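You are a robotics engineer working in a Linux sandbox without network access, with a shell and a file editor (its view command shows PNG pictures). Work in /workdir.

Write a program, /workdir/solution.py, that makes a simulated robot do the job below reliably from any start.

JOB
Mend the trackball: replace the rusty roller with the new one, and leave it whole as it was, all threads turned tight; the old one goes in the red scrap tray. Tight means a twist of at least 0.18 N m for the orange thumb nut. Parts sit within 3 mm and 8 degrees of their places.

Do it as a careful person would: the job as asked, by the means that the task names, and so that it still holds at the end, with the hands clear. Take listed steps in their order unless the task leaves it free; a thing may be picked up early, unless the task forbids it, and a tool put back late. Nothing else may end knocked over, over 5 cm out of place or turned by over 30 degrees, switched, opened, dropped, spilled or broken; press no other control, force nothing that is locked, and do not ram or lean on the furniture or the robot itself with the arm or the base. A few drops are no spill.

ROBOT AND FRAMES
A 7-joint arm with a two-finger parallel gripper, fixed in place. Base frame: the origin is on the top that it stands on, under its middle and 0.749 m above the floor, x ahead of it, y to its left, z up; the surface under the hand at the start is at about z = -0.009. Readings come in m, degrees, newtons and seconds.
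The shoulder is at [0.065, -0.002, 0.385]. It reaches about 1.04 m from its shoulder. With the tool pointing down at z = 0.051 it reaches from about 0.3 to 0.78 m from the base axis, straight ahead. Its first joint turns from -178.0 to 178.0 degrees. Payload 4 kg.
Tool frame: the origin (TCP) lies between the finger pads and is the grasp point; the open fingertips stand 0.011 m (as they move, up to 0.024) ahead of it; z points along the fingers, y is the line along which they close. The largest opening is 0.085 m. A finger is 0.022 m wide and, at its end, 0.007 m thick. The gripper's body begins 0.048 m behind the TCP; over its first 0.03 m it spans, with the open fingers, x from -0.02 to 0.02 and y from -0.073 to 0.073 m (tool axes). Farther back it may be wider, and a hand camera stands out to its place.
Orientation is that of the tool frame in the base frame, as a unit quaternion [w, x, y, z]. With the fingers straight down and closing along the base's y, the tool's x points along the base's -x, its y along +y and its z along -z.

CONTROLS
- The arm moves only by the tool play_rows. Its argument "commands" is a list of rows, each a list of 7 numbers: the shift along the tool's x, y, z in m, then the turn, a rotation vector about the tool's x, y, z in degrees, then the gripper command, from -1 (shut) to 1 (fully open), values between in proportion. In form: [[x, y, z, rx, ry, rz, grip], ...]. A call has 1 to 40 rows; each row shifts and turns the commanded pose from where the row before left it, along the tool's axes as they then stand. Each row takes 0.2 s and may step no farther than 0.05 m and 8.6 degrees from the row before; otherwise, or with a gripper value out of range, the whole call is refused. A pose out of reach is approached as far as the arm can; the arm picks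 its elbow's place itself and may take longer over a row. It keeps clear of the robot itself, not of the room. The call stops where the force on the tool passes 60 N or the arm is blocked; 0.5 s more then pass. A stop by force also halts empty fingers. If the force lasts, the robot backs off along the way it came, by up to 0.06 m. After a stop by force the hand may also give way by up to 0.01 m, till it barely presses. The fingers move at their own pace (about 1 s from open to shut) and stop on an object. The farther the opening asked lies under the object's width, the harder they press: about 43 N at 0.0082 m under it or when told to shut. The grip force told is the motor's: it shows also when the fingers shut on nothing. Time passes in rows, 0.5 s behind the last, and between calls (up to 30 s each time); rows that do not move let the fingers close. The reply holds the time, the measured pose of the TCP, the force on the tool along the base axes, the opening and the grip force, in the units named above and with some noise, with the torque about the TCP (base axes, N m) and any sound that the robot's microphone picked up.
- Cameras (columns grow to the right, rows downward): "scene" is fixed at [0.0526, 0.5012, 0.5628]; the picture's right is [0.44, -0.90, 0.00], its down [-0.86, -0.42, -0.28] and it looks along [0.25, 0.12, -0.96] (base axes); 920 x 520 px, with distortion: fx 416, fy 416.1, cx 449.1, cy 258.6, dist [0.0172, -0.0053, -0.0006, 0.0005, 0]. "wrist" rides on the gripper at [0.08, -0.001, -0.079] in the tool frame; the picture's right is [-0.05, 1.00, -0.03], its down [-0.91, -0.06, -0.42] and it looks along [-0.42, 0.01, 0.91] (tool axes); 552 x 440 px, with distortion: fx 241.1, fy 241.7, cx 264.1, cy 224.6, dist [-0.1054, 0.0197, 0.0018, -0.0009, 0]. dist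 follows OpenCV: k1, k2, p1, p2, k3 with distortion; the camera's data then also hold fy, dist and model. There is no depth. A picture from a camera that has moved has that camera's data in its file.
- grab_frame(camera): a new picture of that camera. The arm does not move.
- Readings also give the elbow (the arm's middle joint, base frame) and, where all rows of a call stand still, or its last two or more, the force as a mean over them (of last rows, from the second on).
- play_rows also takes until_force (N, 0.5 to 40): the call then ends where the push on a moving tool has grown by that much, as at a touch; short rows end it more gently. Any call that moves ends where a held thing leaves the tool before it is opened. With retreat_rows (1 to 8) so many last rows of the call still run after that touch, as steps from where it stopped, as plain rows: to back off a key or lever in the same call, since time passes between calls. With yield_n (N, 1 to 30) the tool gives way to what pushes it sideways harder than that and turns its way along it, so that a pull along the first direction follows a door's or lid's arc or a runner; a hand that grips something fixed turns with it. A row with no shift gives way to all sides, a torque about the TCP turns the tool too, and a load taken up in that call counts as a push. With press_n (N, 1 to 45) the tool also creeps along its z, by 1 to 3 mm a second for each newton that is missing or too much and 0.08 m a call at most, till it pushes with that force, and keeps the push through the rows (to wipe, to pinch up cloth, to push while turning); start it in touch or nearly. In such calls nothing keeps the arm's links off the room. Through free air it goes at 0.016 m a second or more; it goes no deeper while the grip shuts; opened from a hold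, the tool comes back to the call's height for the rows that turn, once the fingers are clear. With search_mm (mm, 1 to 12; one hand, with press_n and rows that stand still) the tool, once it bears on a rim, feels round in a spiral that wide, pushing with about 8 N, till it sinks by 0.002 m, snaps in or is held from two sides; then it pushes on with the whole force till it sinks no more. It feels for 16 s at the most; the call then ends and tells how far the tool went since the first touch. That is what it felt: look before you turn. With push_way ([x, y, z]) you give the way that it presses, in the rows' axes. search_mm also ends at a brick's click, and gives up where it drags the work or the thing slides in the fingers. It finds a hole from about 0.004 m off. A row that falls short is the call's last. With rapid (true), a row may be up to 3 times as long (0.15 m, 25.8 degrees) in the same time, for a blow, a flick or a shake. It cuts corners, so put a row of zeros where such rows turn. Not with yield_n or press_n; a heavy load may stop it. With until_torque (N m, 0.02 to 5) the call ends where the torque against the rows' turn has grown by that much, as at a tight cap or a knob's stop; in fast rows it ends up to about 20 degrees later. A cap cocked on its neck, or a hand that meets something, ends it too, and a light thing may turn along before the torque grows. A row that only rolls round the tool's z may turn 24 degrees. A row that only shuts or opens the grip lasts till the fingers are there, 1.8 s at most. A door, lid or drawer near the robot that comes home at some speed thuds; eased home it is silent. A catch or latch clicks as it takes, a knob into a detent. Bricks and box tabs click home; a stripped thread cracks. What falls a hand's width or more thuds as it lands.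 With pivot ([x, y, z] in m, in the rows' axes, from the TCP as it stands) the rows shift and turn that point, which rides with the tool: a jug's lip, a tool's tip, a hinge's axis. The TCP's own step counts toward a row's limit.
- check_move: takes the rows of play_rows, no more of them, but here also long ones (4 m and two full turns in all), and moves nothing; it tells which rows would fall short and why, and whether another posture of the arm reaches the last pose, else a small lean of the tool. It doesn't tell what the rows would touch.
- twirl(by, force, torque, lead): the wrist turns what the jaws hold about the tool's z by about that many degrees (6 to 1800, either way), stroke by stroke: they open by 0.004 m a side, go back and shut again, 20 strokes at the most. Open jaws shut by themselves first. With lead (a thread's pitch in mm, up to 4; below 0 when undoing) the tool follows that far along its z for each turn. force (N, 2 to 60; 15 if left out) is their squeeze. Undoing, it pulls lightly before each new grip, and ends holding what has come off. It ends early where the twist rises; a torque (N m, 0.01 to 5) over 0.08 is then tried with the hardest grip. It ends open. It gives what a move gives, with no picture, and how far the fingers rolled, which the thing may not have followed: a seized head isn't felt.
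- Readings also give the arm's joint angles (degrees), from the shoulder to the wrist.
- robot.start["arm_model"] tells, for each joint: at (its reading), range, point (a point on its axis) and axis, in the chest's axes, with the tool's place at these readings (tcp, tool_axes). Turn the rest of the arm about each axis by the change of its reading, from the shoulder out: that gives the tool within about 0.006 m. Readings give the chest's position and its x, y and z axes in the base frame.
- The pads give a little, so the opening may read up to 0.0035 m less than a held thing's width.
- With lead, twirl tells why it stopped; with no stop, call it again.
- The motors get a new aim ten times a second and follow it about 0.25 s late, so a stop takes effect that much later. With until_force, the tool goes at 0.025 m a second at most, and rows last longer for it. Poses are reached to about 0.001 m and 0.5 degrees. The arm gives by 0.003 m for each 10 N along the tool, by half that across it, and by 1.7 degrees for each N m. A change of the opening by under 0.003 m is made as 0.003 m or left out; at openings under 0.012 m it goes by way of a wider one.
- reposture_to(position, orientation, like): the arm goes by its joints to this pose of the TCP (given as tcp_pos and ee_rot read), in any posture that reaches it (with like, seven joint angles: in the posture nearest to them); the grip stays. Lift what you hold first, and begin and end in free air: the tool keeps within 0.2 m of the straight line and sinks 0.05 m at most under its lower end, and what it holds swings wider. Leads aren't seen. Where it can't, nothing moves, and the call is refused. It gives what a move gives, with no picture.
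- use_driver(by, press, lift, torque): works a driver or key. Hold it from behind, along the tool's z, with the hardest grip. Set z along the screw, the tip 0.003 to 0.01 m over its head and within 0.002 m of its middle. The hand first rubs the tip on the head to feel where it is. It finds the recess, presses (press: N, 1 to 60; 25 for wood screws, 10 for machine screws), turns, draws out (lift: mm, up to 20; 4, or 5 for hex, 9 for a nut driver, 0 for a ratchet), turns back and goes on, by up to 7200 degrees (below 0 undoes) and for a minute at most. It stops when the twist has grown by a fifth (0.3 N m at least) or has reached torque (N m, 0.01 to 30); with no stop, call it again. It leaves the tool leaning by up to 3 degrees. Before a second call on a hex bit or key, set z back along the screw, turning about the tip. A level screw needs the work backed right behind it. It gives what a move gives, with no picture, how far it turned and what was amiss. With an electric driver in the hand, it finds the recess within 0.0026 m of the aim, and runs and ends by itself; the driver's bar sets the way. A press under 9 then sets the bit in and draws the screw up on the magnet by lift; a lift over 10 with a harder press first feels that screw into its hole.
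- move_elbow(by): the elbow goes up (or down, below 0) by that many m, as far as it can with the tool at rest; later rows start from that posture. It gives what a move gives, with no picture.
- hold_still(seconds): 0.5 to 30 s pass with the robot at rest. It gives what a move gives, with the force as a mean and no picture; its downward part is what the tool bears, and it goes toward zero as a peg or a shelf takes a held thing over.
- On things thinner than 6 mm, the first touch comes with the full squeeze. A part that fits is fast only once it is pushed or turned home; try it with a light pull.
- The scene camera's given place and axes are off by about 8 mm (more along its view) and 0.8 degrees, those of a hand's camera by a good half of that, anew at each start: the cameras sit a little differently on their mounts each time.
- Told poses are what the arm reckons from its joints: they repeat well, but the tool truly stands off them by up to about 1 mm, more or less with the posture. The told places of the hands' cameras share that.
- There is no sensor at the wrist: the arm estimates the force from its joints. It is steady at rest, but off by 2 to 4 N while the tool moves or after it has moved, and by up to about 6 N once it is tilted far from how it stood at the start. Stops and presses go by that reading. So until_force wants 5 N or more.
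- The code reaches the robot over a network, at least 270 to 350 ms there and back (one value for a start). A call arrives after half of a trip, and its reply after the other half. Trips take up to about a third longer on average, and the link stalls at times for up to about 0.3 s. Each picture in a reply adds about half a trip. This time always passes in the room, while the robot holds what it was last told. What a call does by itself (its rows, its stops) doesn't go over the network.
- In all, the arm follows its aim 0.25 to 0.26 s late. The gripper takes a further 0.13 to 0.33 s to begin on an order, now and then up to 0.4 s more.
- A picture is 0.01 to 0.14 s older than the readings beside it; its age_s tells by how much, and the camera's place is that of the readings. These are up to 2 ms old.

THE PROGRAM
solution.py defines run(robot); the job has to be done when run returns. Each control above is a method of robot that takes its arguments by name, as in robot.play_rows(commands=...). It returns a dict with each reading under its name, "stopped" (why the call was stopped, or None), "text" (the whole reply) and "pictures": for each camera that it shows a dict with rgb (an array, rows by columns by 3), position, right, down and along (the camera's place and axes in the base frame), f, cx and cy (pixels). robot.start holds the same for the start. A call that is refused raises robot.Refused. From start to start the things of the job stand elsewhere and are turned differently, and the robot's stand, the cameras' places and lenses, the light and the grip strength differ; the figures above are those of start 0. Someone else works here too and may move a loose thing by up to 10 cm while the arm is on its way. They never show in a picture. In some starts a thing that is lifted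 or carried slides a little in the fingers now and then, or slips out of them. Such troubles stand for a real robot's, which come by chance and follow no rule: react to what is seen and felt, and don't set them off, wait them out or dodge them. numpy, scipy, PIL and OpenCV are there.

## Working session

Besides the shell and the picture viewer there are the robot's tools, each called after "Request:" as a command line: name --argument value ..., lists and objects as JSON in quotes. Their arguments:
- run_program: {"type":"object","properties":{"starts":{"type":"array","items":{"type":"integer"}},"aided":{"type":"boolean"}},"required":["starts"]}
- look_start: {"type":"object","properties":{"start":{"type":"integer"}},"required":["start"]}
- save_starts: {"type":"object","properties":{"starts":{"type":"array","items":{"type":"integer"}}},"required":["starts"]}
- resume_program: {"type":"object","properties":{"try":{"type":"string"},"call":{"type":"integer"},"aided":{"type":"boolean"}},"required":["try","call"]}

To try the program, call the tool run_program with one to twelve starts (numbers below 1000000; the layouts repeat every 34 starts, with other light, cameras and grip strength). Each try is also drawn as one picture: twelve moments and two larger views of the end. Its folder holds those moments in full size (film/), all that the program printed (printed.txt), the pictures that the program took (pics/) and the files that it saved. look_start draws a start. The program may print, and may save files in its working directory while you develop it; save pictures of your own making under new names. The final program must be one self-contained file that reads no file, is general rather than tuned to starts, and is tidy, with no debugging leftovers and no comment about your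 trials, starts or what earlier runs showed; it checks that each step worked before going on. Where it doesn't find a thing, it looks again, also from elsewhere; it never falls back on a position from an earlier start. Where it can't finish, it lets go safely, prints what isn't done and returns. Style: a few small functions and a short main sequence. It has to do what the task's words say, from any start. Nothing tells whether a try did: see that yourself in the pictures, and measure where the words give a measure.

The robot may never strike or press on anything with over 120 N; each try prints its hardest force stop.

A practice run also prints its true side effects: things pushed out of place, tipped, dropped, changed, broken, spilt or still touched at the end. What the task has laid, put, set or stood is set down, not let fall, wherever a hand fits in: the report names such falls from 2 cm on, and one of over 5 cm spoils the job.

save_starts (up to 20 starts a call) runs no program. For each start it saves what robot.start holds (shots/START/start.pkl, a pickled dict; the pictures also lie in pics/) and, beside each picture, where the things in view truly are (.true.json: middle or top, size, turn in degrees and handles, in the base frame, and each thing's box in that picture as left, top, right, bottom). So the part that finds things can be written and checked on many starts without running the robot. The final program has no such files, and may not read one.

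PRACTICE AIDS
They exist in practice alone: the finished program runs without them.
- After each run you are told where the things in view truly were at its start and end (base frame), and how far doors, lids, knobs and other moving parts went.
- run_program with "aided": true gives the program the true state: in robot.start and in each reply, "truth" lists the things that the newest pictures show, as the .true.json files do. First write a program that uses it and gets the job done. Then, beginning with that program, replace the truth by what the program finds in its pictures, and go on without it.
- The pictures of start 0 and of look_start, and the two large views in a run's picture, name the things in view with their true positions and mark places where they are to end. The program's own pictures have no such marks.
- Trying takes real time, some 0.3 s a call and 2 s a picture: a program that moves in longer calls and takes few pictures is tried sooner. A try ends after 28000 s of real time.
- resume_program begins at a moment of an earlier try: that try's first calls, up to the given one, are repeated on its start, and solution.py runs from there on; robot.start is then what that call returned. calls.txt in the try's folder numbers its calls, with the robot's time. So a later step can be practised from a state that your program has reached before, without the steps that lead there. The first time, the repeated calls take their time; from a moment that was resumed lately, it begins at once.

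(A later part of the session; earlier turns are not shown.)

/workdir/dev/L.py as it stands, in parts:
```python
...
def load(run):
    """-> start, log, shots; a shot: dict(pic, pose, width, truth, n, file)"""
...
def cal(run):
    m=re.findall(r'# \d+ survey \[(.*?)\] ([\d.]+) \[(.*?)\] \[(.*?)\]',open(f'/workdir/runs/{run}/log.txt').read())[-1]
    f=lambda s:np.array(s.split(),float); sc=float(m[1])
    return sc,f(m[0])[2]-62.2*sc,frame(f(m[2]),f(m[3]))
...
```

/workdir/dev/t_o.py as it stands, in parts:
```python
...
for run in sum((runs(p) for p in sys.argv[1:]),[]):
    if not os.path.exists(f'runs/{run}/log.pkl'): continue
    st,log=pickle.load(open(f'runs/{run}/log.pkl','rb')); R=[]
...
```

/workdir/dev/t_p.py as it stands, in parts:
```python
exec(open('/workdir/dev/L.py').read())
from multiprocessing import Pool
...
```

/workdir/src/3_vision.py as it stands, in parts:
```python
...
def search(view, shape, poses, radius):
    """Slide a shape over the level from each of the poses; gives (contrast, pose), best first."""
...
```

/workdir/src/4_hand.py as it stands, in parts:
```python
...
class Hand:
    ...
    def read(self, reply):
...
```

Request:
run_program --starts '[2049,2050,2051,2052,2053,2054,2061,2073]'

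```text
start 2049: the program ran to its end; ended at 796 s after 267 calls; force stops 0; side effects: none; picture: runs/035_start2049/film.png
truly, at the start (base frame, m): trackball base middle [0.104, 0.421, 0.029], turned 135.0 degrees; new roller middle [0.216, 0.197, 0.012], turned 96.0 degrees; red ball middle [0.104, 0.421, 0.046], turned 135.0 degrees; trackball cover middle [0.104, 0.421, 0.06], turned 135.0 degrees; orange thumb nut middle [0.146, 0.379, 0.062], turned 135.0 degrees; orange thumb nut middle [0.063, 0.462, 0.062], turned 135.0 degrees; scrap top [0.106, 0.775, -0.004], turned 93.0 degrees; trackball leaflet middle [-0.162, 0.473, 0.124], turned 91.0 degrees
truly, at the end (base frame, m): trackball base middle [0.105, 0.422, 0.029], turned 134.0 degrees; new roller middle [0.102, 0.229, 0.006], turned 96.0 degrees; steel roller middle [0.123, 0.397, 0.024], turned -136.0 degrees; idler roller middle [0.075, 0.422, 0.024], turned 89.0 degrees; red ball middle [0.176, 0.584, 0.02], turned 120.0 degrees; trackball cover middle [0.176, 0.584, 0.002], turned -45.0 degrees; optical sensor middle [0.02, 0.573, 0.008], turned 90.0 degrees; optical sensor middle [0.099, 0.375, 0.031], turned -136.0 degrees; orange thumb nut middle [0.216, 0.329, -0.001], turned 93.0 degrees; orange thumb nut middle [-0.006, 0.513, -0.001], turned 47.0 degrees; rusty roller middle [0.106, 0.766, 0.006], turned 37.0 degrees; scrap top [0.106, 0.775, -0.004], turned 93.0 degrees; spares tray middle [0.174, 0.188, 0.003], turned 96.0 degrees; trackball leaflet middle [-0.162, 0.473, 0.124], turned 91.0 degrees
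put_in, try 1: a move ended early (stopped in row 5: the held thing left the tool; the commanded pose is now the measured one)
put_in, try 2: a move was refused (row 1 steps farther than a row can; nothing moved)
put_in, try 3: a move was refused (row 1 steps farther than a row can; nothing moved)
put_in, try 4: a move was refused (row 1 steps farther than a row can; nothing moved)
put_in, try 5: a move was refused (row 1 steps farther than a row can; nothing moved)
put_in, try 6: a move was refused (row 1 steps farther than a row can; nothing moved)
put_in, try 7: a move was refused (row 1 steps farther than a row can; nothing moved)
Stopped, as put_in keeps failing. Not done: swap the roller, close the trackball.
calls 261 real 965 cpu 69

start 2050: the program ran to its end; ended at 1321 s after 589 calls; force stops 0; side effects: none; picture: runs/035_start2050/film.png
truly, at the start (base frame, m): trackball base middle [0.291, -0.4, 0.038], turned 83.0 degrees; new roller middle [0.309, -0.771, 0.02], turned 71.0 degrees; red ball middle [0.291, -0.4, 0.054], turned 83.0 degrees; trackball cover middle [0.291, -0.4, 0.068], turned 83.0 degrees; orange thumb nut middle [0.284, -0.458, 0.07], turned 83.0 degrees; orange thumb nut middle [0.299, -0.342, 0.07], turned 83.0 degrees; scrap top [0.162, -0.2, 0.004], turned 92.0 degrees
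truly, at the end (base frame, m): trackball base middle [0.293, -0.4, 0.038], turned 83.0 degrees; new roller middle [0.323, -0.4, 0.032], turned 83.0 degrees; red ball middle [0.293, -0.4, 0.054], turned 83.0 degrees; trackball cover middle [0.294, -0.401, 0.068], turned 83.0 degrees; orange thumb nut middle [0.286, -0.458, 0.07], turned 179.0 degrees; orange thumb nut middle [0.301, -0.342, 0.07], turned -17.0 degrees; rusty roller middle [0.185, -0.214, 0.014], turned 118.0 degrees; scrap top [0.162, -0.2, 0.004], turned 92.0 degrees; red scrap tray middle [0.162, -0.2, 0.013], turned 92.0 degrees; trackball leaflet middle [-0.061, -0.545, 0.133], turned 102.0 degrees; spares tray middle [0.27, -0.762, 0.011], turned 71.0 degrees
calls 589 real 1769 cpu 37

start 2051: the program ran to its end; ended at 1514 s after 701 calls; force stops 0; side effects: none; picture: runs/035_start2051/film.png
truly, at the start (base frame, m): trackball base middle [0.404, 0.36, 0.032], turned 152.0 degrees; new roller middle [0.656, 0.405, 0.012], turned -155.0 degrees; red ball middle [0.404, 0.36, 0.049], turned 152.0 degrees; trackball cover middle [0.404, 0.36, 0.065], turned 152.0 degrees; orange thumb nut middle [0.459, 0.331, 0.066], turned 152.0 degrees; orange thumb nut middle [0.348, 0.389, 0.066], turned 152.0 degrees; scrap top [0.103, 0.275, -0.005], turned -171.0 degrees; red scrap tray middle [0.103, 0.275, 0.005], turned -171.0 degrees
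truly, at the end (base frame, m): trackball base middle [0.404, 0.361, 0.032], turned 153.0 degrees; red ball middle [0.404, 0.361, 0.049], turned 155.0 degrees; trackball cover middle [0.404, 0.362, 0.065], turned 153.0 degrees; orange thumb nut middle [0.46, 0.332, 0.066], turned 51.0 degrees; orange thumb nut middle [0.349, 0.39, 0.066], turned 42.0 degrees; rusty roller middle [0.119, 0.294, 0.006], turned -111.0 degrees; scrap top [0.103, 0.275, -0.005], turned -171.0 degrees; spares tray middle [0.679, 0.368, 0.003], turned -155.0 degrees; trackball leaflet middle [0.468, 0.016, 0.124], turned -166.0 degrees; red scrap tray middle [0.103, 0.275, 0.005], turned -171.0 degrees
calls 701 real 1968 cpu 37

start 2052: the program ran to its end; ended at 1434 s after 663 calls; force stops 0; side effects: none; picture: runs/035_start2052/film.png
truly, at the start (base frame, m): trackball base middle [0.193, 0.539, 0.027], turned 73.0 degrees; new roller middle [0.249, 0.123, 0.011], turned 87.0 degrees; red ball middle [0.193, 0.539, 0.043], turned 73.0 degrees; trackball cover middle [0.193, 0.539, 0.056], turned 73.0 degrees; orange thumb nut middle [0.177, 0.487, 0.058], turned 73.0 degrees; orange thumb nut middle [0.209, 0.592, 0.058], turned 73.0 degrees; scrap top [0.327, 0.692, -0.004], turned 45.0 degrees
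truly, at the end (base frame, m): trackball base middle [0.185, 0.551, 0.027], turned 71.0 degrees; red ball middle [0.185, 0.551, 0.043], turned 84.0 degrees; trackball cover middle [0.186, 0.551, 0.056], turned 72.0 degrees; orange thumb nut middle [0.168, 0.499, 0.058], turned 15.0 degrees; orange thumb nut middle [0.202, 0.602, 0.058], turned -163.0 degrees; rusty roller middle [0.328, 0.669, 0.005], turned 76.0 degrees; scrap top [0.327, 0.692, -0.004], turned 45.0 degrees; red scrap tray middle [0.327, 0.692, 0.005], turned 45.0 degrees; trackball leaflet middle [-0.034, 0.471, 0.125], turned 80.0 degrees; red lead plug middle [-0.023, 0.737, -0.002], turned 84.0 degrees; orange lead plug middle [-0.041, 0.769, -0.002], turned 80.0 degrees; red patch lead middle [-0.184, 0.746, -0.005]
calls 663 real 1906 cpu 35

start 2053: the program ran to its end; ended at 1390 s after 614 calls; force stops 0; side effects: none; picture: runs/035_start2053/film.png
truly, at the start (base frame, m): trackball base middle [0.23, 0.452, 0.03], turned -151.0 degrees; new roller middle [0.521, 0.6, 0.013], turned -136.0 degrees; red ball middle [0.23, 0.452, 0.046], turned -151.0 degrees; trackball cover middle [0.23, 0.452, 0.06], turned -151.0 degrees; orange thumb nut middle [0.28, 0.479, 0.062], turned -151.0 degrees; orange thumb nut middle [0.18, 0.425, 0.062], turned -151.0 degrees; scrap top [0.048, 0.295, -0.002], turned -156.0 degrees; trackball leaflet middle [0.471, 0.165, 0.126], turned -155.0 degrees; red scrap tray middle [0.048, 0.295, 0.007], turned -156.0 degrees; spares tray middle [0.551, 0.575, 0.004], turned -136.0 degrees
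truly, at the end (base frame, m): trackball base middle [0.23, 0.453, 0.03], turned -152.0 degrees; red ball middle [0.23, 0.452, 0.046], turned -136.0 degrees; trackball cover middle [0.231, 0.453, 0.06], turned -152.0 degrees; orange thumb nut middle [0.28, 0.479, 0.062], turned -139.0 degrees; orange thumb nut middle [0.18, 0.426, 0.062], turned 44.0 degrees; spares tray middle [0.55, 0.575, 0.004], turned -136.0 degrees; red scrap tray middle [0.048, 0.295, 0.007], turned -156.0 degrees; trackball leaflet middle [0.471, 0.165, 0.126], turned -155.0 degrees
plug_in, try 1: the fingers missed the sensor
calls 614 real 1731 cpu 79

start 2054: the program ran to its end; ended at 1253 s after 572 calls; force stops 0; side effects: none; picture: runs/035_start2054/film.png
truly, at the start (base frame, m): trackball base middle [0.467, 0.026, 0.029], turned -6.0 degrees; new roller middle [0.236, -0.131, 0.012], turned 14.0 degrees; red ball middle [0.467, 0.026, 0.045], turned -6.0 degrees; trackball cover middle [0.467, 0.026, 0.06], turned -6.0 degrees; orange thumb nut middle [0.41, 0.032, 0.061], turned -6.0 degrees; orange thumb nut middle [0.524, 0.02, 0.061], turned -6.0 degrees; scrap top [0.818, 0.038, -0.003], turned -2.0 degrees
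truly, at the end (base frame, m): trackball base middle [0.467, 0.026, 0.029], turned -6.0 degrees; red ball middle [0.467, 0.026, 0.045], turned -7.0 degrees; trackball cover middle [0.468, 0.026, 0.059], turned -6.0 degrees; orange thumb nut middle [0.41, 0.032, 0.061], turned 161.0 degrees; orange thumb nut middle [0.524, 0.019, 0.061], turned 163.0 degrees; rusty roller middle [0.809, 0.02, 0.006], turned -28.0 degrees; scrap top [0.819, 0.038, -0.003], turned -2.0 degrees; trackball leaflet middle [0.47, 0.268, 0.125], turned 10.0 degrees; red scrap tray middle [0.819, 0.038, 0.007], turned -2.0 degrees; spares tray middle [0.223, -0.093, 0.003], turned 14.0 degrees
calls 572 real 1633 cpu 37

start 2061: the program ran to its end; ended at 1861 s after 801 calls; force stops 0; side effects: none; picture: runs/035_start2061/film.png
truly, at the start (base frame, m): trackball base middle [0.34, 0.289, 0.028], turned 64.0 degrees; new roller middle [0.222, 0.084, 0.011], turned 23.0 degrees; red ball middle [0.34, 0.289, 0.044], turned 64.0 degrees; trackball cover middle [0.34, 0.289, 0.058], turned 64.0 degrees; orange thumb nut middle [0.316, 0.238, 0.059], turned 64.0 degrees; orange thumb nut middle [0.365, 0.34, 0.059], turned 64.0 degrees; scrap top [0.674, 0.427, -0.004], turned 22.0 degrees; trackball leaflet middle [0.261, 0.537, 0.124], turned 32.0 degrees; spares tray middle [0.203, 0.119, 0.002], turned 23.0 degrees
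truly, at the end (base frame, m): trackball base middle [0.332, 0.279, 0.028], turned 66.0 degrees; red ball middle [0.332, 0.279, 0.044], turned 81.0 degrees; trackball cover middle [0.333, 0.279, 0.058], turned 66.0 degrees; orange thumb nut middle [0.355, 0.331, 0.059], turned -55.0 degrees; rusty roller middle [0.662, 0.42, 0.005], turned 49.0 degrees; scrap top [0.674, 0.427, -0.004], turned 22.0 degrees; trackball leaflet middle [0.261, 0.537, 0.124], turned 32.0 degrees; spares tray middle [0.203, 0.119, 0.002], turned 23.0 degrees; red scrap tray middle [0.674, 0.427, 0.006], turned 22.0 degrees
take_off, try 1: something lies where the sensor was to be set down
take_off, try 2: the sensor is out of reach
put_in, try 1: a move ended early (stopped in row 5: the held thing left the tool; the commanded pose is now the measured one)
put_in, try 1: a move ended early (stopped in row 1: the held thing left the tool; the commanded pose is now the measured one)
put_in, try 2: a move ended early (stopped in row 5: the held thing left the tool; the commanded pose is now the measured one)
calls 801 real 2435 cpu 157

start 2073: the program ran to its end; ended at 1689 s after 689 calls; force stops 0; side effects: none; picture: runs/035_start2073/film.png
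truly, at the start (base frame, m): trackball base middle [0.313, 0.378, 0.035], turned 19.0 degrees; new roller middle [0.169, 0.148, 0.016], turned 61.0 degrees; red ball middle [0.313, 0.378, 0.052], turned 19.0 degrees; trackball cover middle [0.313, 0.378, 0.067], turned 19.0 degrees; orange thumb nut middle [0.256, 0.358, 0.068], turned 19.0 degrees; orange thumb nut middle [0.371, 0.398, 0.068], turned 19.0 degrees; scrap top [0.481, 0.607, -0.001], turned 43.0 degrees; trackball leaflet middle [0.046, 0.524, 0.128], turned 58.0 degrees; spares tray middle [0.13, 0.165, 0.007], turned 61.0 degrees; red scrap tray middle [0.481, 0.607, 0.009], turned 43.0 degrees
truly, at the end (base frame, m): trackball base middle [0.319, 0.377, 0.035], turned 18.0 degrees; red ball middle [0.319, 0.377, 0.052], turned 4.0 degrees; trackball cover middle [0.318, 0.376, 0.067], turned 18.0 degrees; orange thumb nut middle [0.261, 0.359, 0.068], turned 28.0 degrees; orange thumb nut middle [0.377, 0.396, 0.068], turned -143.0 degrees; rusty roller middle [0.486, 0.583, 0.01], turned 43.0 degrees; scrap top [0.481, 0.608, -0.001], turned 43.0 degrees; red scrap tray middle [0.481, 0.608, 0.009], turned 43.0 degrees; trackball leaflet middle [0.045, 0.525, 0.128], turned 58.0 degrees; spares tray middle [0.13, 0.164, 0.007], turned 61.0 degrees
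plug_in, try 1: the fingers missed the sensor
calls 689 real 2032 cpu 163
```

```bash
cd /workdir && cat dev/lg.sh; tail -42 runs/035_start2049/log.txt | cut -c1-260 | head -34
```

```text
#!/bin/bash
# lg.sh run from to [width]
awk -v a=$2 -v b=$3 '{n=($1=="#")?$2:$1; if(n>=a&&n<=b)print}' /workdir/runs/$1/log.txt | grep -vE 'handiest|look<' | sed -E 's/play<//; s/<(attempt|mend|lift_out)[a-z_<]*//; s/; the commanded.*//; s/ j \[.*, (-?[0-9]+), (-?[0-9]+)\]/ j \1,\2/; s/stopped in row/STOP/; s/the force on the tool changed by as much as was asked/force/; s/the torque grew by the amount asked/torque/; s/, /,/g' | cut -c1-${4:-150}
234 look<look_for<wide_views<hunt<find<reach_for {'camera': 'wrist'}
  # 234 hunt new roller 0.82 at [103.1, 231.8, 15.5] y98
235 t707 play<travel<inspect<hunt 15  [117.7, 220.8, 141.8] F [0.3, 0.6, -0.6] T -0.15 w60.0 j [67, 28, -11, 140, 17, 19, 62]
236 look<look_for<inspect<hunt<find<reach_for {'camera': 'wrist'}
237 t714 play<travel<inspect<hunt 24  [89.6, 228.1, 141.8] F [-0.3, 0.7, -0.8] T -0.06 w60.0 j [99, 29, 22, 141, -30, 21, -46]
238 look<look_for<inspect<hunt<find<reach_for {'camera': 'wrist'}
  # 238 inspect new roller 0.61 up [0.12 0.   0.99] at [103.1, 229.3, 8.6] y98
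  # 238 handiest new roller 324 lean 20 roll 23 
239 t724 play<travel<take<lift_out 18  [105.5, 229.9, 141.3] F [-1.2, -0.3, 0.1] T 0.02 w28.8 j [71, 35, -6, 127, 2, 38, 22]
240 t726 play<settle<take<lift_out 4 {'until_force': 15} [106.1, 233.1, 120.6] F [-1.4, 0.6, 0.0] T -0.11 w28.8 j [72, 38, -5, 127, 1, 34, 23] out of reach, approached as far as the arm can: row 1 (row 1: the arm would meet the robot
  # 240 TROUBLE a move was refused (row 1 steps farther than a row can; nothing moved) 
  # 240 STEP put_in new roller 
241 t727 play<rise<free_hand<attempt 2  [106.1, 233.1, 142.7] F [-0.4, 0.6, -1.4] T -0.21 w28.8 j [72, 35, -5, 127, 1, 38, 22]
242 t729 play<set_fingers<reach_for<lift_out 1  [106.1, 233.0, 142.5] F [-0.44, 0.5, -1.43] T -0.21 w60.0 j [72, 35, -5, 127, 1, 38, 22]
243 t734 play<travel<wide_views<hunt 22  [175.1, 385.3, 329.2] F [-2.21, -0.81, 0.1] T -0.1 w60.0 j [61, 18, -16, 100, 6, 62, 90]
244 look<look_for<wide_views<hunt<find<reach_for {'camera': 'wrist'}
  # 244 hunt new roller 0.82 at [103.2, 226.4, 1.5] y98
245 t742 play<travel<inspect<hunt 15  [117.5, 216.2, 140.9] F [-0.6, -0.5, 0.5] T -0.18 w60.0 j [68, 29, -9, 140, 13, 19, 66]
246 look<look_for<inspect<hunt<find<reach_for {'camera': 'wrist'}
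247 t748 play<travel<inspect<hunt 24  [88.7, 221.9, 141.6] F [-0.62, 0.91, -0.53] T -0.08 w60.0 j [101, 29, 24, 141, -31, 22, -45]
248 look<look_for<inspect<hunt<find<reach_for {'camera': 'wrist'}
  # 248 inspect new roller 0.65 up [0.12 0.   0.99] at [102.9, 229.1, 9.0] y98
  # 248 handiest new roller 326 lean 20 roll 23 
249 t758 play<travel<take<lift_out 18  [104.5, 230.5, 141.7] F [-0.9, -0.1, -0.5] T -0.08 w28.8 j [72, 35, -4, 127, 0, 38, 24]
250 t760 play<settle<take<lift_out 4 {'until_force': 15} [106.6, 233.9, 121.6] F [0.5, 0.2, 0.7] T -0.13 w28.8 j [72, 38, -4, 127, 0, 35, 24] out of reach, approached as far as the arm can: row 1 (row 1: the arm would meet the robot
  # 250 TROUBLE a move was refused (row 1 steps farther than a row can; nothing moved) 
  # 250 STEP put_in new roller 
251 t762 play<rise<free_hand<attempt 2  [105.9, 232.9, 141.4] F [1.2, -0.8, -1.2] T -0.24 w28.8 j [72, 35, -5, 127, 0, 38, 24]
252 t763 play<set_fingers<reach_for<lift_out 1  [105.9, 232.9, 141.2] F [1.37, -0.75, -1.08] T -0.25 w60.0 j [72, 35, -5, 126, 0, 38, 24]
253 t768 play<travel<wide_views<hunt 22  [173.8, 385.8, 331.3] F [-2.31, -0.69, 0.1] T -0.08 w60.0 j [61, 18, -16, 100, 6, 62, 90]
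254 look<look_for<wide_views<hunt<find<reach_for {'camera': 'wrist'}
  # 254 hunt new roller 0.83 at [103.4, 226.5, 1.5] y98
255 t776 play<travel<inspect<hunt 15  [116.6, 215.7, 141.4] F [-1.3, -1.9, -0.8] T -0.14 w60.0 j [69, 28, -8, 140, 12, 19, 66]
256 look<look_for<inspect<hunt<find<reach_for {'camera': 'wrist'}
```

```bash
cd /workdir && for r in 2053 2073; do echo == $r; awk '/STEP plug_in/{p=1} /STEP put_in ball/{p=0} p' runs/035_start$r/log.txt | grep '  #' | cut -c1-150 | head -40; done; echo == 2061; awk '/STEP spot_of/{p=1} /STEP screw_on/{p=0} p' runs/035_start2061/log.txt | grep '  #' | grep -v handiest | cut -c1-130
```

```text
== 2053
  # 197 STEP plug_in sensor 
  # 198 handiest sensor 0 lean 0 roll -4 
  # 200 spot sensor 0.78 at [332.6, 566.8, 9.7] y-120
  # 200 handiest sensor 0 lean 0 roll -4 
  # 205 TROUBLE the fingers missed the sensor 
  # 205 STEP plug_in sensor 
  # 209 hunt sensor 0.87 at [402.6, 591.6, 18.9] y-70
  # 213 inspect sensor 0.77 up [ 0. -1.  0.] at [410.0, 594.7, 2.0] y-166
  # 213 stand_up 158.0 158.0 [ 0. -1.  0.] 
  # 213 handiest sensor 0 lean 0 roll -46 
  # 217 handiest sensor 0 lean 0 roll -3 
  # 219 grasp sensor [-0.   0.  -0.7] [-0.  0.  0.] 0.54 0.69 at [347.1, 556.5, 123.4] y-120
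  # 221 lower sensor [-0.3  0.7  0. ] 
  # 227 spot sensor 0.71 at [346.5, 556.7, 2.2] y-121
  # 227 stand_up 115.0 0.0 [0. 0. 1.] 
  # 227 handiest sensor 36 lean 30 roll -92 
  # 231 handiest sensor 72 lean 60 roll 87 
  # 233 grasp sensor [ 2.6 -0.  -3.8] [ 0. -0.  0.] 0.74 0.76 at [329.7, 555.7, 126.6] y60
  # 235 lower sensor [0.2 0.4 0. ] 
  # 239 handiest sensor 0 lean 0 roll -4 
  # 241 spot sensor 0.86 at [329.0, 557.9, 9.7] y60
  # 241 handiest sensor 0 lean 0 roll -4 
  # 246 handiest sensor 0 lean 0 roll -4 
  # 248 grasp sensor [ 0.   0.  -0.7] [ 0.  0. -0.] 0.58 0.62 at [328.1, 557.5, 117.2] y60
  # 250 lower sensor [ 0.3 -0.4 -0. ] 
  # 254 handiest sensor 0 lean 0 roll -4 
  # 256 spot sensor 0.86 at [327.8, 557.1, 9.7] y55
  # 256 handiest sensor 0 lean 0 roll -9 
  # 261 handiest sensor 130 lean 0 roll 133 
  # 263 spot trackball 0.81 at [230.4, 452.6, 1.4] y-151
  # 263 handiest sensor 130 lean 0 roll 133 
  # 265 grasp sensor [ 0.  0. -0.] [-0.  0.  0.] 0.71 0.74 at [186.3, 460.2, 117.0] y-151
  # 265 handiest sensor 130 lean 0 roll 133 
  # 267 lower sensor [-0.7  0.1  1.4] 
  # 269 handiest sensor 6 lean 0 roll 43 
  # 274 touch sensor [0.3 0.9 1.3] 
  # 275 press 20 [0.2 0.9 1. ] 
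  # 276 press 35 [0.3 1.3 0.8] 
  # 277 press 45 [-0.2  0.5 -0.1] 
== 2073
  # 194 STEP plug_in sensor 
  # 195 handiest sensor 1 lean 0 roll -88 
  # 197 spot sensor 0.98 at [206.8, 485.4, 11.9] y-15
  # 197 handiest sensor 1 lean 0 roll -88 
  # 203 TROUBLE the fingers missed the sensor 
  # 203 STEP plug_in sensor 
  # 207 hunt sensor 0.94 at [165.3, 409.0, 1.7] y-14
  # 211 inspect sensor 0.98 up [0.89 0.   0.45] at [165.7, 408.8, 1.1] y-14
  # 211 stand_up 140.0 122.0 [0.9 0.  0.5] 
  # 211 handiest sensor 8 lean 3 roll -91 
  # 216 handiest sensor 8 lean 3 roll 3 
  # 218 grasp sensor [ 0.1  0.  -1.4] [-0.  0. -0.] 0.29 0.52 at [207.7, 467.5, 115.7] y75
  # 220 lower sensor [-0.7 -0.3 -0.5] 
  # 226 spot sensor 1.0 at [207.1, 466.5, 1.7] y75
  # 226 stand_up 78.0 0.0 [0. 0. 1.] 
  # 226 handiest sensor 32 lean 23 roll -177 
  # 233 handiest sensor 40 lean 40 roll 33 
  # 235 grasp sensor [ 0.   0.  -0.9] [0. 0. 0.] 0.82 0.97 at [210.9, 487.7, 128.1] y-75
  # 237 lower sensor [0.3 0.8 0.4] 
  # 241 handiest sensor 7 lean 4 roll -147 
  # 243 spot sensor 0.49 at [209.5, 495.1, 11.9] y105
  # 245 hunt sensor 0.88 at [208.0, 501.4, 1.7] y-74
  # 249 inspect sensor 0.91 up [0.89 0.   0.45] at [207.7, 501.6, 1.8] y-75
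  # 249 stand_up 257.0 116.0 [0.9 0.  0.5] 
  # 249 handiest sensor 103 lean 17 roll 32 
  # 254 handiest sensor 18 lean 17 roll -85 
  # 256 grasp sensor [-1.8 -0.   3.2] [-0. -0.  0.] 0.84 0.94 at [227.7, 478.5, 110.9] y165
  # 258 lower sensor [0.3 0.6 0.4] 
  # 264 spot sensor 0.93 at [229.6, 479.8, 1.7] y164
  # 264 stand_up 69.0 0.0 [0. 0. 1.] 
  # 264 handiest sensor 14 lean 13 roll -85 
  # 269 handiest sensor 52 lean 50 roll 124 
  # 271 grasp sensor [-2.3  0.   2.3] [-0.  0.  0.] 0.87 0.87 at [206.6, 482.3, 116.5] y15
  # 273 lower sensor [0.4 0.5 0.3] 
  # 277 handiest sensor 8 lean 8 roll -57 
  # 279 spot sensor 0.5 at [203.7, 482.5, 11.9] y-164
  # 281 hunt sensor 0.93 at [196.7, 479.8, 1.7] y15
  # 285 inspect sensor 0.89 up [0.89 0.   0.45] at [196.6, 480.1, 1.5] y16
  # 285 handiest sensor 298 lean 39 roll -60 
  # 292 handiest sensor 25 lean 24 roll -72 
== 2061
  # 141 STEP spot_of sensor 
  # 145 spot_for 44 
  # 145 STEP take_off sensor 
  # 148 spot trackball 0.85 at [338.4, 289.2, -0.9] y64
  # 157 grasp sensor [ 0.  -0.  -0.2] [ 0. -0. -0.] 0.76 0.76 at [432.8, 187.8, 114.5] y30
  # 159 lower sensor [ 0.   1.4 11. ] 
  # 159 TROUBLE something lies where the sensor was to be set down 
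  # 159 STEP take_off sensor 
  # 164 hunt sensor 0.8 at [434.6, 181.2, -0.1] y18
  # 168 inspect sensor 0.76 up [0. 1. 0.] at [434.5, 182.3, -0.2] y16
  # 172 spot_for 41 
  # 172 stand_up 203.0 0.0 [0. 0. 1.] 
  # 177 TROUBLE the sensor is out of reach 
  # 177 STEP take_off sensor 
  # 180 grasp sensor [-0.   0.  -0.4] [ 0. -0. -0.] 0.52 0.65 at [216.5, 328.5, 113.0] y-150
  # 182 lower sensor [-0.5  0.2  0.2] 
  # 188 spot sensor 0.0 at [434.5, 182.3, -0.2] y16
  # 190 hunt sensor 0.0 at [429.9, 197.8, 7.4] y16
  # 190 hunt sensor 0.0 at [429.9, 197.8, 7.4] y16
  # 192 hunt sensor 0.0 at [429.9, 197.8, 7.4] y16
  # 192 hunt sensor 0.73 at [215.0, 328.9, 7.4] y-159
  # 196 inspect sensor 0.96 up [0. 0. 1.] at [215.8, 328.9, 7.4] y-150
  # 204 grasp sensor [ 0.   0.  -1.3] [-0.  0. -0.] 0.24 0.35 at [215.2, 323.3, 115.7] y135
  # 206 lower sensor [-0.  -0.6 -0. ] 
  # 208 STEP scrap rusty roller 
  # 212 spot trackball 0.85 at [338.9, 289.4, -0.9] y64
  # 219 spot scrap tray 0.62 at [674.1, 429.2, 5.6] y22
  # 221 grasp rusty roller [0.  0.  0.7] [-0.  0.  0.] 0.78 0.82 at [658.3, 424.5, 123.3] y52
  # 223 lower rusty roller [ 0.4 -0.   1.6] 
  # 227 spot scrap tray 0.73 at [675.2, 426.9, 5.6] y22
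  # 227 STEP put_in new roller 
  # 230 spot new roller 0.76 at [221.8, 83.6, 10.8] y24
  # 232 spot new roller 0.81 at [221.6, 84.5, 10.8] y22
  # 239 TROUBLE a move ended early (stopped in row 5: the held thing left the tool; the commanded pose is now the measured one) 
  # 239 STEP put_in new roller 
  # 244 hunt new roller 0.81 at [215.9, 80.1, 1.0] y25
  # 248 inspect new roller 0.67 up [0.12 0.   0.99] at [220.4, 84.9, 14.3] y23
  # 259 spot_for 36 
  # 261 grasp new roller [ 0.7 -0.5  5.9] [ 0. -0.  0.] 0.07 0.24 at [471.7, 488.8, 118.4] y-30
  # 263 lower new roller [-0.8  0.   1.6] 
  # 269 spot new roller 0.68 at [468.9, 486.0, 1.0] y-33
  # 276 spot trackball 0.84 at [338.5, 289.1, -0.9] y64
  # 278 grasp new roller [-0.6  0.  -0.6] [-0.  0. -0.] 0.19 0.25 at [364.6, 279.4, 124.3] y64
  # 280 lower new roller [0.  0.1 0.7] 
  # 287 touch new roller [ 0.3  0.  -0.1] 
  # 288 STEP plug_in sensor 
  # 291 spot sensor 0.94 at [215.4, 323.0, 7.4] y135
  # 299 spot trackball 0.83 at [338.6, 288.4, -0.9] y64
  # 301 grasp sensor [-0. -0. -0.] [ 0. -0. -0.] 0.63 0.63 at [379.7, 308.8, 114.5] y64
  # 306 lower sensor [0.1 0.1 1.2] 
  # 313 touch sensor [-0.2  0.4  1.3] 
  # 314 press 20 [-0.2  0.3  1. ] 
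  # 315 press 35 [-0.3  0.2  0.8] 
  # 316 press 45 [-0.3 -0.1 -0.1] 
  # 317 STEP put_in ball 
  # 321 spot ball 0.97 at [537.8, 283.3, 19.2] y42
  # 328 spot trackball 0.85 at [338.9, 289.5, -0.9] y64
  # 330 grasp ball [ 0.   0.  -0.3] [ 0. -0.  0.] 0.58 0.64 at [338.6, 288.8, 129.7] y64
  # 332 lower ball [0.4 0.3 0.3] 
  # 339 touch ball [1.  0.6 0. ] 
  # 340 STEP put_in cover 
  # 343 spot cover 1.0 at [537.9, 283.0, 0.9] y60
  # 349 TROUBLE a move ended early (stopped in row 1: the held thing left the tool; the commanded pose is now the measured one) 
  # 349 STEP put_in cover 
  # 354 hunt cover 0.99 at [536.9, 283.5, 0.9] y60
  # 358 inspect cover 1.0 up [0. 0. 1.] at [536.9, 283.6, 0.9] y60
  # 363 TROUBLE a move ended early (stopped in row 5: the held thing left the tool; the commanded pose is now the measured one) 
  # 363 STEP put_in cover 
  # 368 hunt cover 0.99 at [536.4, 284.0, 0.9] y60
  # 372 inspect cover 1.0 up [0. 0. 1.] at [536.4, 284.1, 0.7] y60
  # 380 grasp cover [-0.3 -0.1 -0.2] [-0.4 -0.  -0.3] 0.59 0.8 at [537.7, 281.6, 121.1] y60
  # 382 lower cover [ 0.1  0.7 -0.1] 
  # 388 spot cover 1.0 at [537.6, 283.4, 0.9] y60
  # 395 spot trackball 0.53 at [339.1, 288.7, -0.9] y64
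  # 397 grasp cover [0.4 1.  1.6] [ 3.3  0.9 -0.1] 0.14 0.91 at [338.3, 289.8, 114.5] y64
  # 399 lower cover [0.2 0.1 0.3] 
  # 406 touch cover [-0.1  1.2  0. ] 
```

```bash
cd /workdir && n=$(grep -m1 'STEP put_in new' runs/035_start2049/log.txt | awk '{print $2}'); dev/lg.sh 035_start2049 $((n+3)) $((n+19)) 170; echo; dev/lg.sh 035_start2061 233 240 170; echo;  dev/lg.sh 035_start2061 345 350 170; dev/lg.sh 035_start2061 361 364 170; echo; dev/lg.sh 035_start2073 198 203; dev/lg.sh 035_start2073 234 240; cat dev/ds.sh; ls runs/035_start2073/d2[2-9]*
```

```text
  # 189 spot new roller 0.72 at [216.1,196.6,11.6] y95
190 t569 travel<find<reach_for 7  [216.6,194.6,140.8] F [-2.0,-0.9,-0.9] T -0.03 w60.4 j 18,11
  # 191 spot new roller 0.8 at [215.9,197.0,11.6] y95
192 t573 travel<take 5  [216.8,194.7,141.8] F [-1.18,-1.0,-0.88] T -0.03 w29.2 j 18,10
193 t577 settle<take 4 {'until_force': 15} [216.0,195.2,56.2] F [-0.9,-0.9,1.8] T 0.07 w29.2 j -5,5
194 t579 settle<take 2  [215.8,197.2,56.2] F [-0.8,-0.6,0.2] T -0.12 w29.2 j -4,5
195 t580 settle<take 2  [215.8,195.5,56.3] F [0.2,-0.9,1.1] T -0.11 w29.2 j -4,5
196 t581 settle<take 2  [216.4,196.6,56.2] F [0.2,-0.6,0.4] T -0.06 w29.2 j -4,5
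197 t583 feel<take 6 {'until_force': 12} [215.5,194.0,29.0] F [-0.1,0.1,0.9] T -0.07 w29.2 j -11,6
198 t585 set_fingers<take 1  [215.6,194.0,29.3] F [-0.07,0.15,1.15] T -0.07 w15.6 j -11,6
199 t587 lift_out<bring<put_in 5  [216.1,194.3,43.8] F [-1.8,0.1,-0.5] T -0.05 w15.6 j -8,6
200 t589 travel<find<bring 14  [203.6,224.9,141.8] F [0.9,-3.7,0.1] T -0.14 w0.0 j 21,9 STOP 5: the held thing left the tool
  # 200 TROUBLE a move ended early (STOP 5: the held thing left the tool
  # 200 STEP put_in new roller 
201 t590 set_fingers<free_hand 1  [203.6,224.9,141.8] F [1.4,-3.81,-0.47] T -0.11 w28.8 j 21,9
202 t592 set_fingers<reach_for 1  [203.6,224.9,141.8] F [1.4,-3.81,-0.45] T -0.11 w60.0 j 21,9
203 t596 travel<wide_views<hunt 18  [309.6,315.6,329.8] F [-0.51,-1.4,-0.15] T -0.05 w60.0 j 64,82
  # 204 hunt new roller 0.81 at [101.9,227.3,1.5] y97
205 t604 travel<inspect<hunt 16  [115.3,216.8,142.2] F [-1.1,-2.2,-1.0] T -0.12 w60.0 j 24,42

233 t751 travel<take 5  [221.9,85.1,141.2] F [0.9,-0.9,-2.4] T -0.44 w28.1 j 35,41
234 t756 settle<take 4 {'until_force': 15} [231.3,87.3,58.1] F [2.3,-1.2,-1.5] T -0.27 w28.1 j 20,57
235 t757 settle<take 2  [230.5,89.1,58.3] F [2.1,-0.6,-1.3] T -0.36 w28.1 j 19,58
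236 t758 settle<take 2  [230.8,87.9,57.9] F [2.2,-0.3,-1.6] T -0.33 w28.1 j 19,57
237 t760 feel<take 7 {'until_force': 12} [222.2,85.4,27.6] F [0.0,-1.3,1.0] T -0.32 w28.1 j 9,67
238 t762 set_fingers<take 1  [222.4,85.5,27.8] F [0.04,-1.34,1.29] T -0.32 w15.1 j 9,67
239 t764 lift_out<bring<put_in 5  [222.6,85.3,44.3] F [0.4,-0.6,-0.3] T -0.32 w0.0 j 14,62 STOP 5: the held thing left the tool
  # 239 TROUBLE a move ended early (STOP 5: the held thing left the tool
  # 239 STEP put_in new roller 
240 t766 set_fingers<free_hand 1  [222.5,85.3,44.3] F [0.44,-1.09,-1.05] T -0.34 w28.8 j 14,62

345 t1031 settle<take 4 {'until_force': 15} [491.9,308.9,40.6] F [1.8,-0.7,0.7] T -0.16 w21.2 j 34,30
346 t1033 feel<take 4 {'until_force': 12} [491.7,309.1,22.6] F [1.4,-0.3,0.5] T -0.2 w21.2 j 33,29
347 t1034 set_fingers<take 1  [492.3,309.4,22.3] F [1.59,-0.07,0.61] T -0.18 w7.6 j 33,29
348 t1036 lift_out<bring<put_in 5  [492.1,309.7,38.0] F [1.4,0.3,0.2] T -0.3 w8.5 j 34,29
349 t1037 travel<find<bring 10  [492.7,310.3,47.4] F [0.8,0.0,0.8] T -0.25 w0.0 j 35,29 STOP 1: the held thing left the tool
  # 349 TROUBLE a move ended early (STOP 1: the held thing left the tool
  # 349 STEP put_in cover 
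350 t1039 set_fingers<free_hand 1  [492.7,310.3,47.4] F [0.59,0.12,-0.19] T -0.18 w20.9 j 36,29
361 t1078 feel<take 4 {'until_force': 12} [490.9,309.6,22.5] F [2.0,-0.6,0.0] T -0.22 w20.9 j 33,32
362 t1079 set_fingers<take 1  [490.9,309.6,22.4] F [1.93,-0.52,0.1] T -0.21 w7.9 j 33,32
363 t1081 lift_out<take_off<bring 5  [491.3,309.9,38.1] F [0.2,-0.7,-2.1] T -0.29 w0.0 j 34,32 STOP 5: the held thing left the tool
  # 363 TROUBLE a move ended early (STOP 5: the held thing left the tool
  # 363 STEP put_in cover 
364 t1083 set_fingers<free_hand 1  [491.3,309.9,37.9] F [0.19,-0.72,-2.08] T -0.3 w20.9 j 34,32

198 t561 travel<take 5  [211.3,484.1,144.6] F [0.9,0.53,1.13] T -0.07 w32.0 j 45,-69
199 t565 settle<take 4 {'until_force': 15} [212.7,484.5,58.9] F [1.1,-0.2,1.1] T 0.07 w32.0 j 35,-67
200 t567 settle<take 2  [211.7,484.0,59.1] F [0.3,-0.6,1.0] T 0.02 w32.0 j 35,-67
201 t568 feel<take 5 {'until_force': 12} [211.9,484.0,39.4] F [0.9,-0.4,1.7] T -0.01 w32.0 j 33,-66
202 t570 set_fingers<take 1  [211.6,483.8,38.9] F [0.8,-1.02,1.61] T 0.0 w0.0 j 33,-66
203 t572 set_fingers<take 1  [211.6,483.8,38.9] F [0.8,-1.05,1.58] T -0.01 w32.0 j 33,-66
  # 203 TROUBLE the fingers missed the sensor 
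  # 203 STEP plug_in sensor 
234 t695 travel<set_down<stand_up 35  [215.5,470.2,144.0] F [0.67,0.99,0.95] T 0.31 w18.8 j 72,144
  # 235 grasp sensor [ 0.   0.  -0.9] [0. 0. 0.] 0.82 0.97 at [210.9,487.7,128.1] y-75
236 t700 settle<lower<set_down 4 {'until_force': 15} [215.9,470.5,60.5] F [0.8,0.3,0.4] T 0.24 w18.8 j 76,152
237 t705 feel<lower<set_down<stand_up 23 {'until_force': 7} [215.8,471.2,28.8] F [1.4,0.9,0.9] T 0.46 w18.8 j 77,155 STOP 20: force
  # 237 lower sensor [0.3 0.8 0.4] 
238 t706 set_fingers<release<set_down 1  [215.8,471.2,28.8] F [1.33,1.17,0.27] T 0.45 w32.4 j 77,155
239 t708 release<set_down<stand_up 3  [220.3,455.7,47.8] F [1.4,0.4,-0.4] T 0.23 w32.4 j 79,156
240 t709 rise<reach_for 4  [220.2,456.0,144.8] F [1.3,0.6,0.7] T 0.03 w32.4 j 74,148
#!/bin/bash
# ds.sh cols glob...
cd /workdir; c=$1; shift; python3 - "$c" "$@" <<'P'
import sys,cv2,numpy as np,os
cols=int(sys.argv[1]); ims=[]
for f in [f for f in sys.argv[2:] if os.path.exists(f)]:
    i=cv2.imread(f); i=cv2.resize(i,(min(300,1800//cols),)*2,interpolation=cv2.INTER_AREA); l=f.split('start')[-1].replace('.png','').replace('/d',' ')
    cv2.putText(i,l,(3,13),0,.42,(0,0,0),3); cv2.putText(i,l,(3,13),0,.42,(255,255,255),1); ims.append(i)
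while len(ims)%cols: ims.append(np.zeros_like(ims[0]))
cv2.imwrite('dev/m.png',np.vstack([np.hstack(ims[i:i+cols]) for i in range(0,len(ims),cols)]))
P
runs/035_start2073/d226_spot_sensor.png
runs/035_start2073/d235_grasp_sensor.png
runs/035_start2073/d243_spot_sensor.png
runs/035_start2073/d245_hunt_sensor.png
runs/035_start2073/d249_inspect_sensor.png
runs/035_start2073/d256_grasp_sensor.png
runs/035_start2073/d264_spot_sensor.png
runs/035_start2073/d271_grasp_sensor.png
runs/035_start2073/d279_spot_sensor.png
runs/035_start2073/d281_hunt_sensor.png
runs/035_start2073/d285_inspect_sensor.png
runs/035_start2073/d294_grasp_sensor.png
```

```bash
cd /workdir && dev/ds.sh 4 runs/035_start2073/d{226,235,249,256,264,271,285,294}*
```

```text
(no output)
```

View /workdir/dev/m.png

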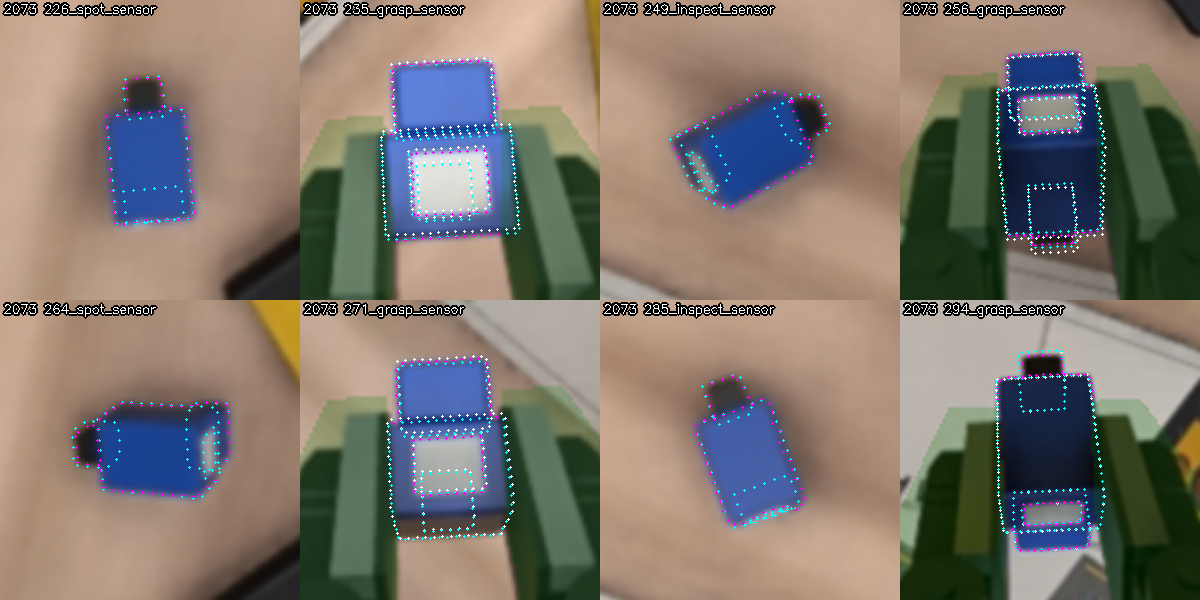

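```bash
cd /workdir && cat > dev/t_q.py <<'EOF'
exec(open('/workdir/dev/L.py').read())
for run in sum((runs(p) for p in sys.argv[1:]),[]):
    if not os.path.exists(f'runs/{run}/log.pkl'): continue
    txt=open(f'runs/{run}/log.txt').read()
    if 'stand_up' not in txt: continue
    st,log=pickle.load(open(f'runs/{run}/log.pkl','rb')); out=[]; on=0
    for l in txt.split('\n'):
        m=re.match(r'  # (\d+) (stand_up|inspect sensor|grasp sensor|spot sensor)(.*)',l)
        if not m: continue
        n=int(m[1])
        if m[2]=='stand_up': out.append('SU'+re.search(r'\[.*\]',m[3])[0].replace(' ','')); continue
        at=np.array(eval(re.search(r'at (\[.*?\])',m[3])[1]))
        T=[t for t in log[n-1][2].get('truth') or [] if 'sensor' in t['name']]
        if T:
            t=min(T,key=lambda t:norm(np.multiply(t['centre'],1e3)-at)); out.append('%s%s'%(m[2][0],t['tilt']))
    print(run,*out)
EOF
python3 dev/t_q.py '02[2-9]*'; cat dev/faults.py dev/fault_list.py
```

```text
# ---- fault injection
_init = Bench.__init__
def _binit(s, hand):
    global BENCH, FAULT
    _init(s, hand); BENCH = s; FAULT = None
Bench.__init__ = _binit
_travel = Hand.travel
def _ftravel(self, tool, height=None):
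    global FAULT
    import inspect
    b = BENCH
    if b.held and apart(self.pose, tool) > 60:
        if FAULT is None: FAULT = dict(FAULTS[min(FAULTS, key=lambda k: norm(b.base.pose[:2, 3] - k))])
        names = [f.function for f in inspect.stack(0)]
        key = b.held.name.split()[0] + (' in' if 'bring' in names else ' out')
        if key in FAULT and 'stand_up' not in names:
            _travel(self, shifted(self.pose, (tool - self.pose)[:3, 3] * FAULT.pop(key)))
            self.set_fingers(b.held.opening); self.set_fingers(0); self.stand(10)
            DBG('INJECT', key, [(np.round(np.multiply(t['centre'], 1e3)).tolist(), t['yaw'], t['tilt']) for t in self.reply.get('truth') or [] if b.held.name in t['name']])
            raise Trouble('injected ' + key)
    _travel(self, tool, height)
Hand.travel = _ftravel
_rusty = rusty_seat
def rusty_seat(bench):
    return 1 - _rusty(bench) if FAULT.get('B') else _rusty(bench)
FAULTS = {
 (331, 329): {'new in': .05, 'sensor in': .05, 'ball in': .1, 'thumb in': .3},   # 1
 (329, 279): {'new in': .4, 'sensor in': .2, 'cover in': .9},  # 8
 (291, -400): {'B': 1, 'sensor in': .1, 'ball in': .5},  # 10
 (404, 360): {'new in': .5, 'sensor in': .3},  # 11
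 (230, 452): {'new in': .15, 'sensor in': .15, 'cover in': .6, 'thumb in': .1},  # 13
 (467, 26): {'new in': .95, 'sensor in': .0, 'thumb in': .6},  # 14
}Traceback (most recent call last):
  File "/workdir/dev/t_q.py", line 11, in <module>
    if m[2]=='stand_up': out.append('SU'+re.search(r'\[.*\]',m[3])[0].replace(' ','')); continue
                                         ~~~~~~~~~~~~~~~~~~~~~~~~~^^^
TypeError: 'NoneType' object is not subscriptable
```

```bash
cd /workdir && sed -i "s/re.search(r'\\\\\[\.\*\\\\\]',m\[3\])\[0\]/(re.search(r'\\\\[.*\\\\]',m[3]) or [''])[0]/" dev/t_q.py && python3 dev/t_q.py '02[2-9]*'
```

```text
022_start1 SU i128
022_start13 i90 s90 SU i90 s90 SU i90 s90 SU i90 s90 SU
023_start10 g0 SU[56.0,39.0,inf] SU[61.0,47.0,inf]
023_start14 g0 SU[291.0,357.0,inf] SU[376.0,357.0,inf] SU[366.0,362.0,inf]
024_start10 g1 s0 i90 SU[349.0,inf,928.0,inf,439.0,737.0,inf,inf,inf,inf,inf,inf,inf,586.0,inf,inf,257.0,inf] g90 s90 i90 SU[inf,inf,inf,339.0,580.0,522.0,inf,374.0,530.0,inf,inf,569.0,inf,inf,inf,inf,inf,inf] s90 SU[inf,inf,inf,462.0,inf,522.0,inf,571.0,364.0,inf,inf,523.0,inf,inf,inf,inf,inf,inf] s90 SU[inf,inf,inf,374.0,377.0,523.0,inf,inf,554.0,inf,inf,522.0,inf,inf,inf,inf,inf,inf] g13
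025_start13 g0 s0 i90 SU[0.-1.0.] g90 s90 SU[0.0.1.] g0 s0 g0 s0 i62 SU[0.0.1.] g1 s62 i62 SU[0.0.1.] g1 s0 g1 s0 g0 SU[0.0.1.]
025_start14 g0 s0 i90 SU[-1.0.0.] s90 SU[-1.0.0.] g90 s90 SU[0.0.1.] g0 s0 s0 SU[0.0.1.] g90 g90
```

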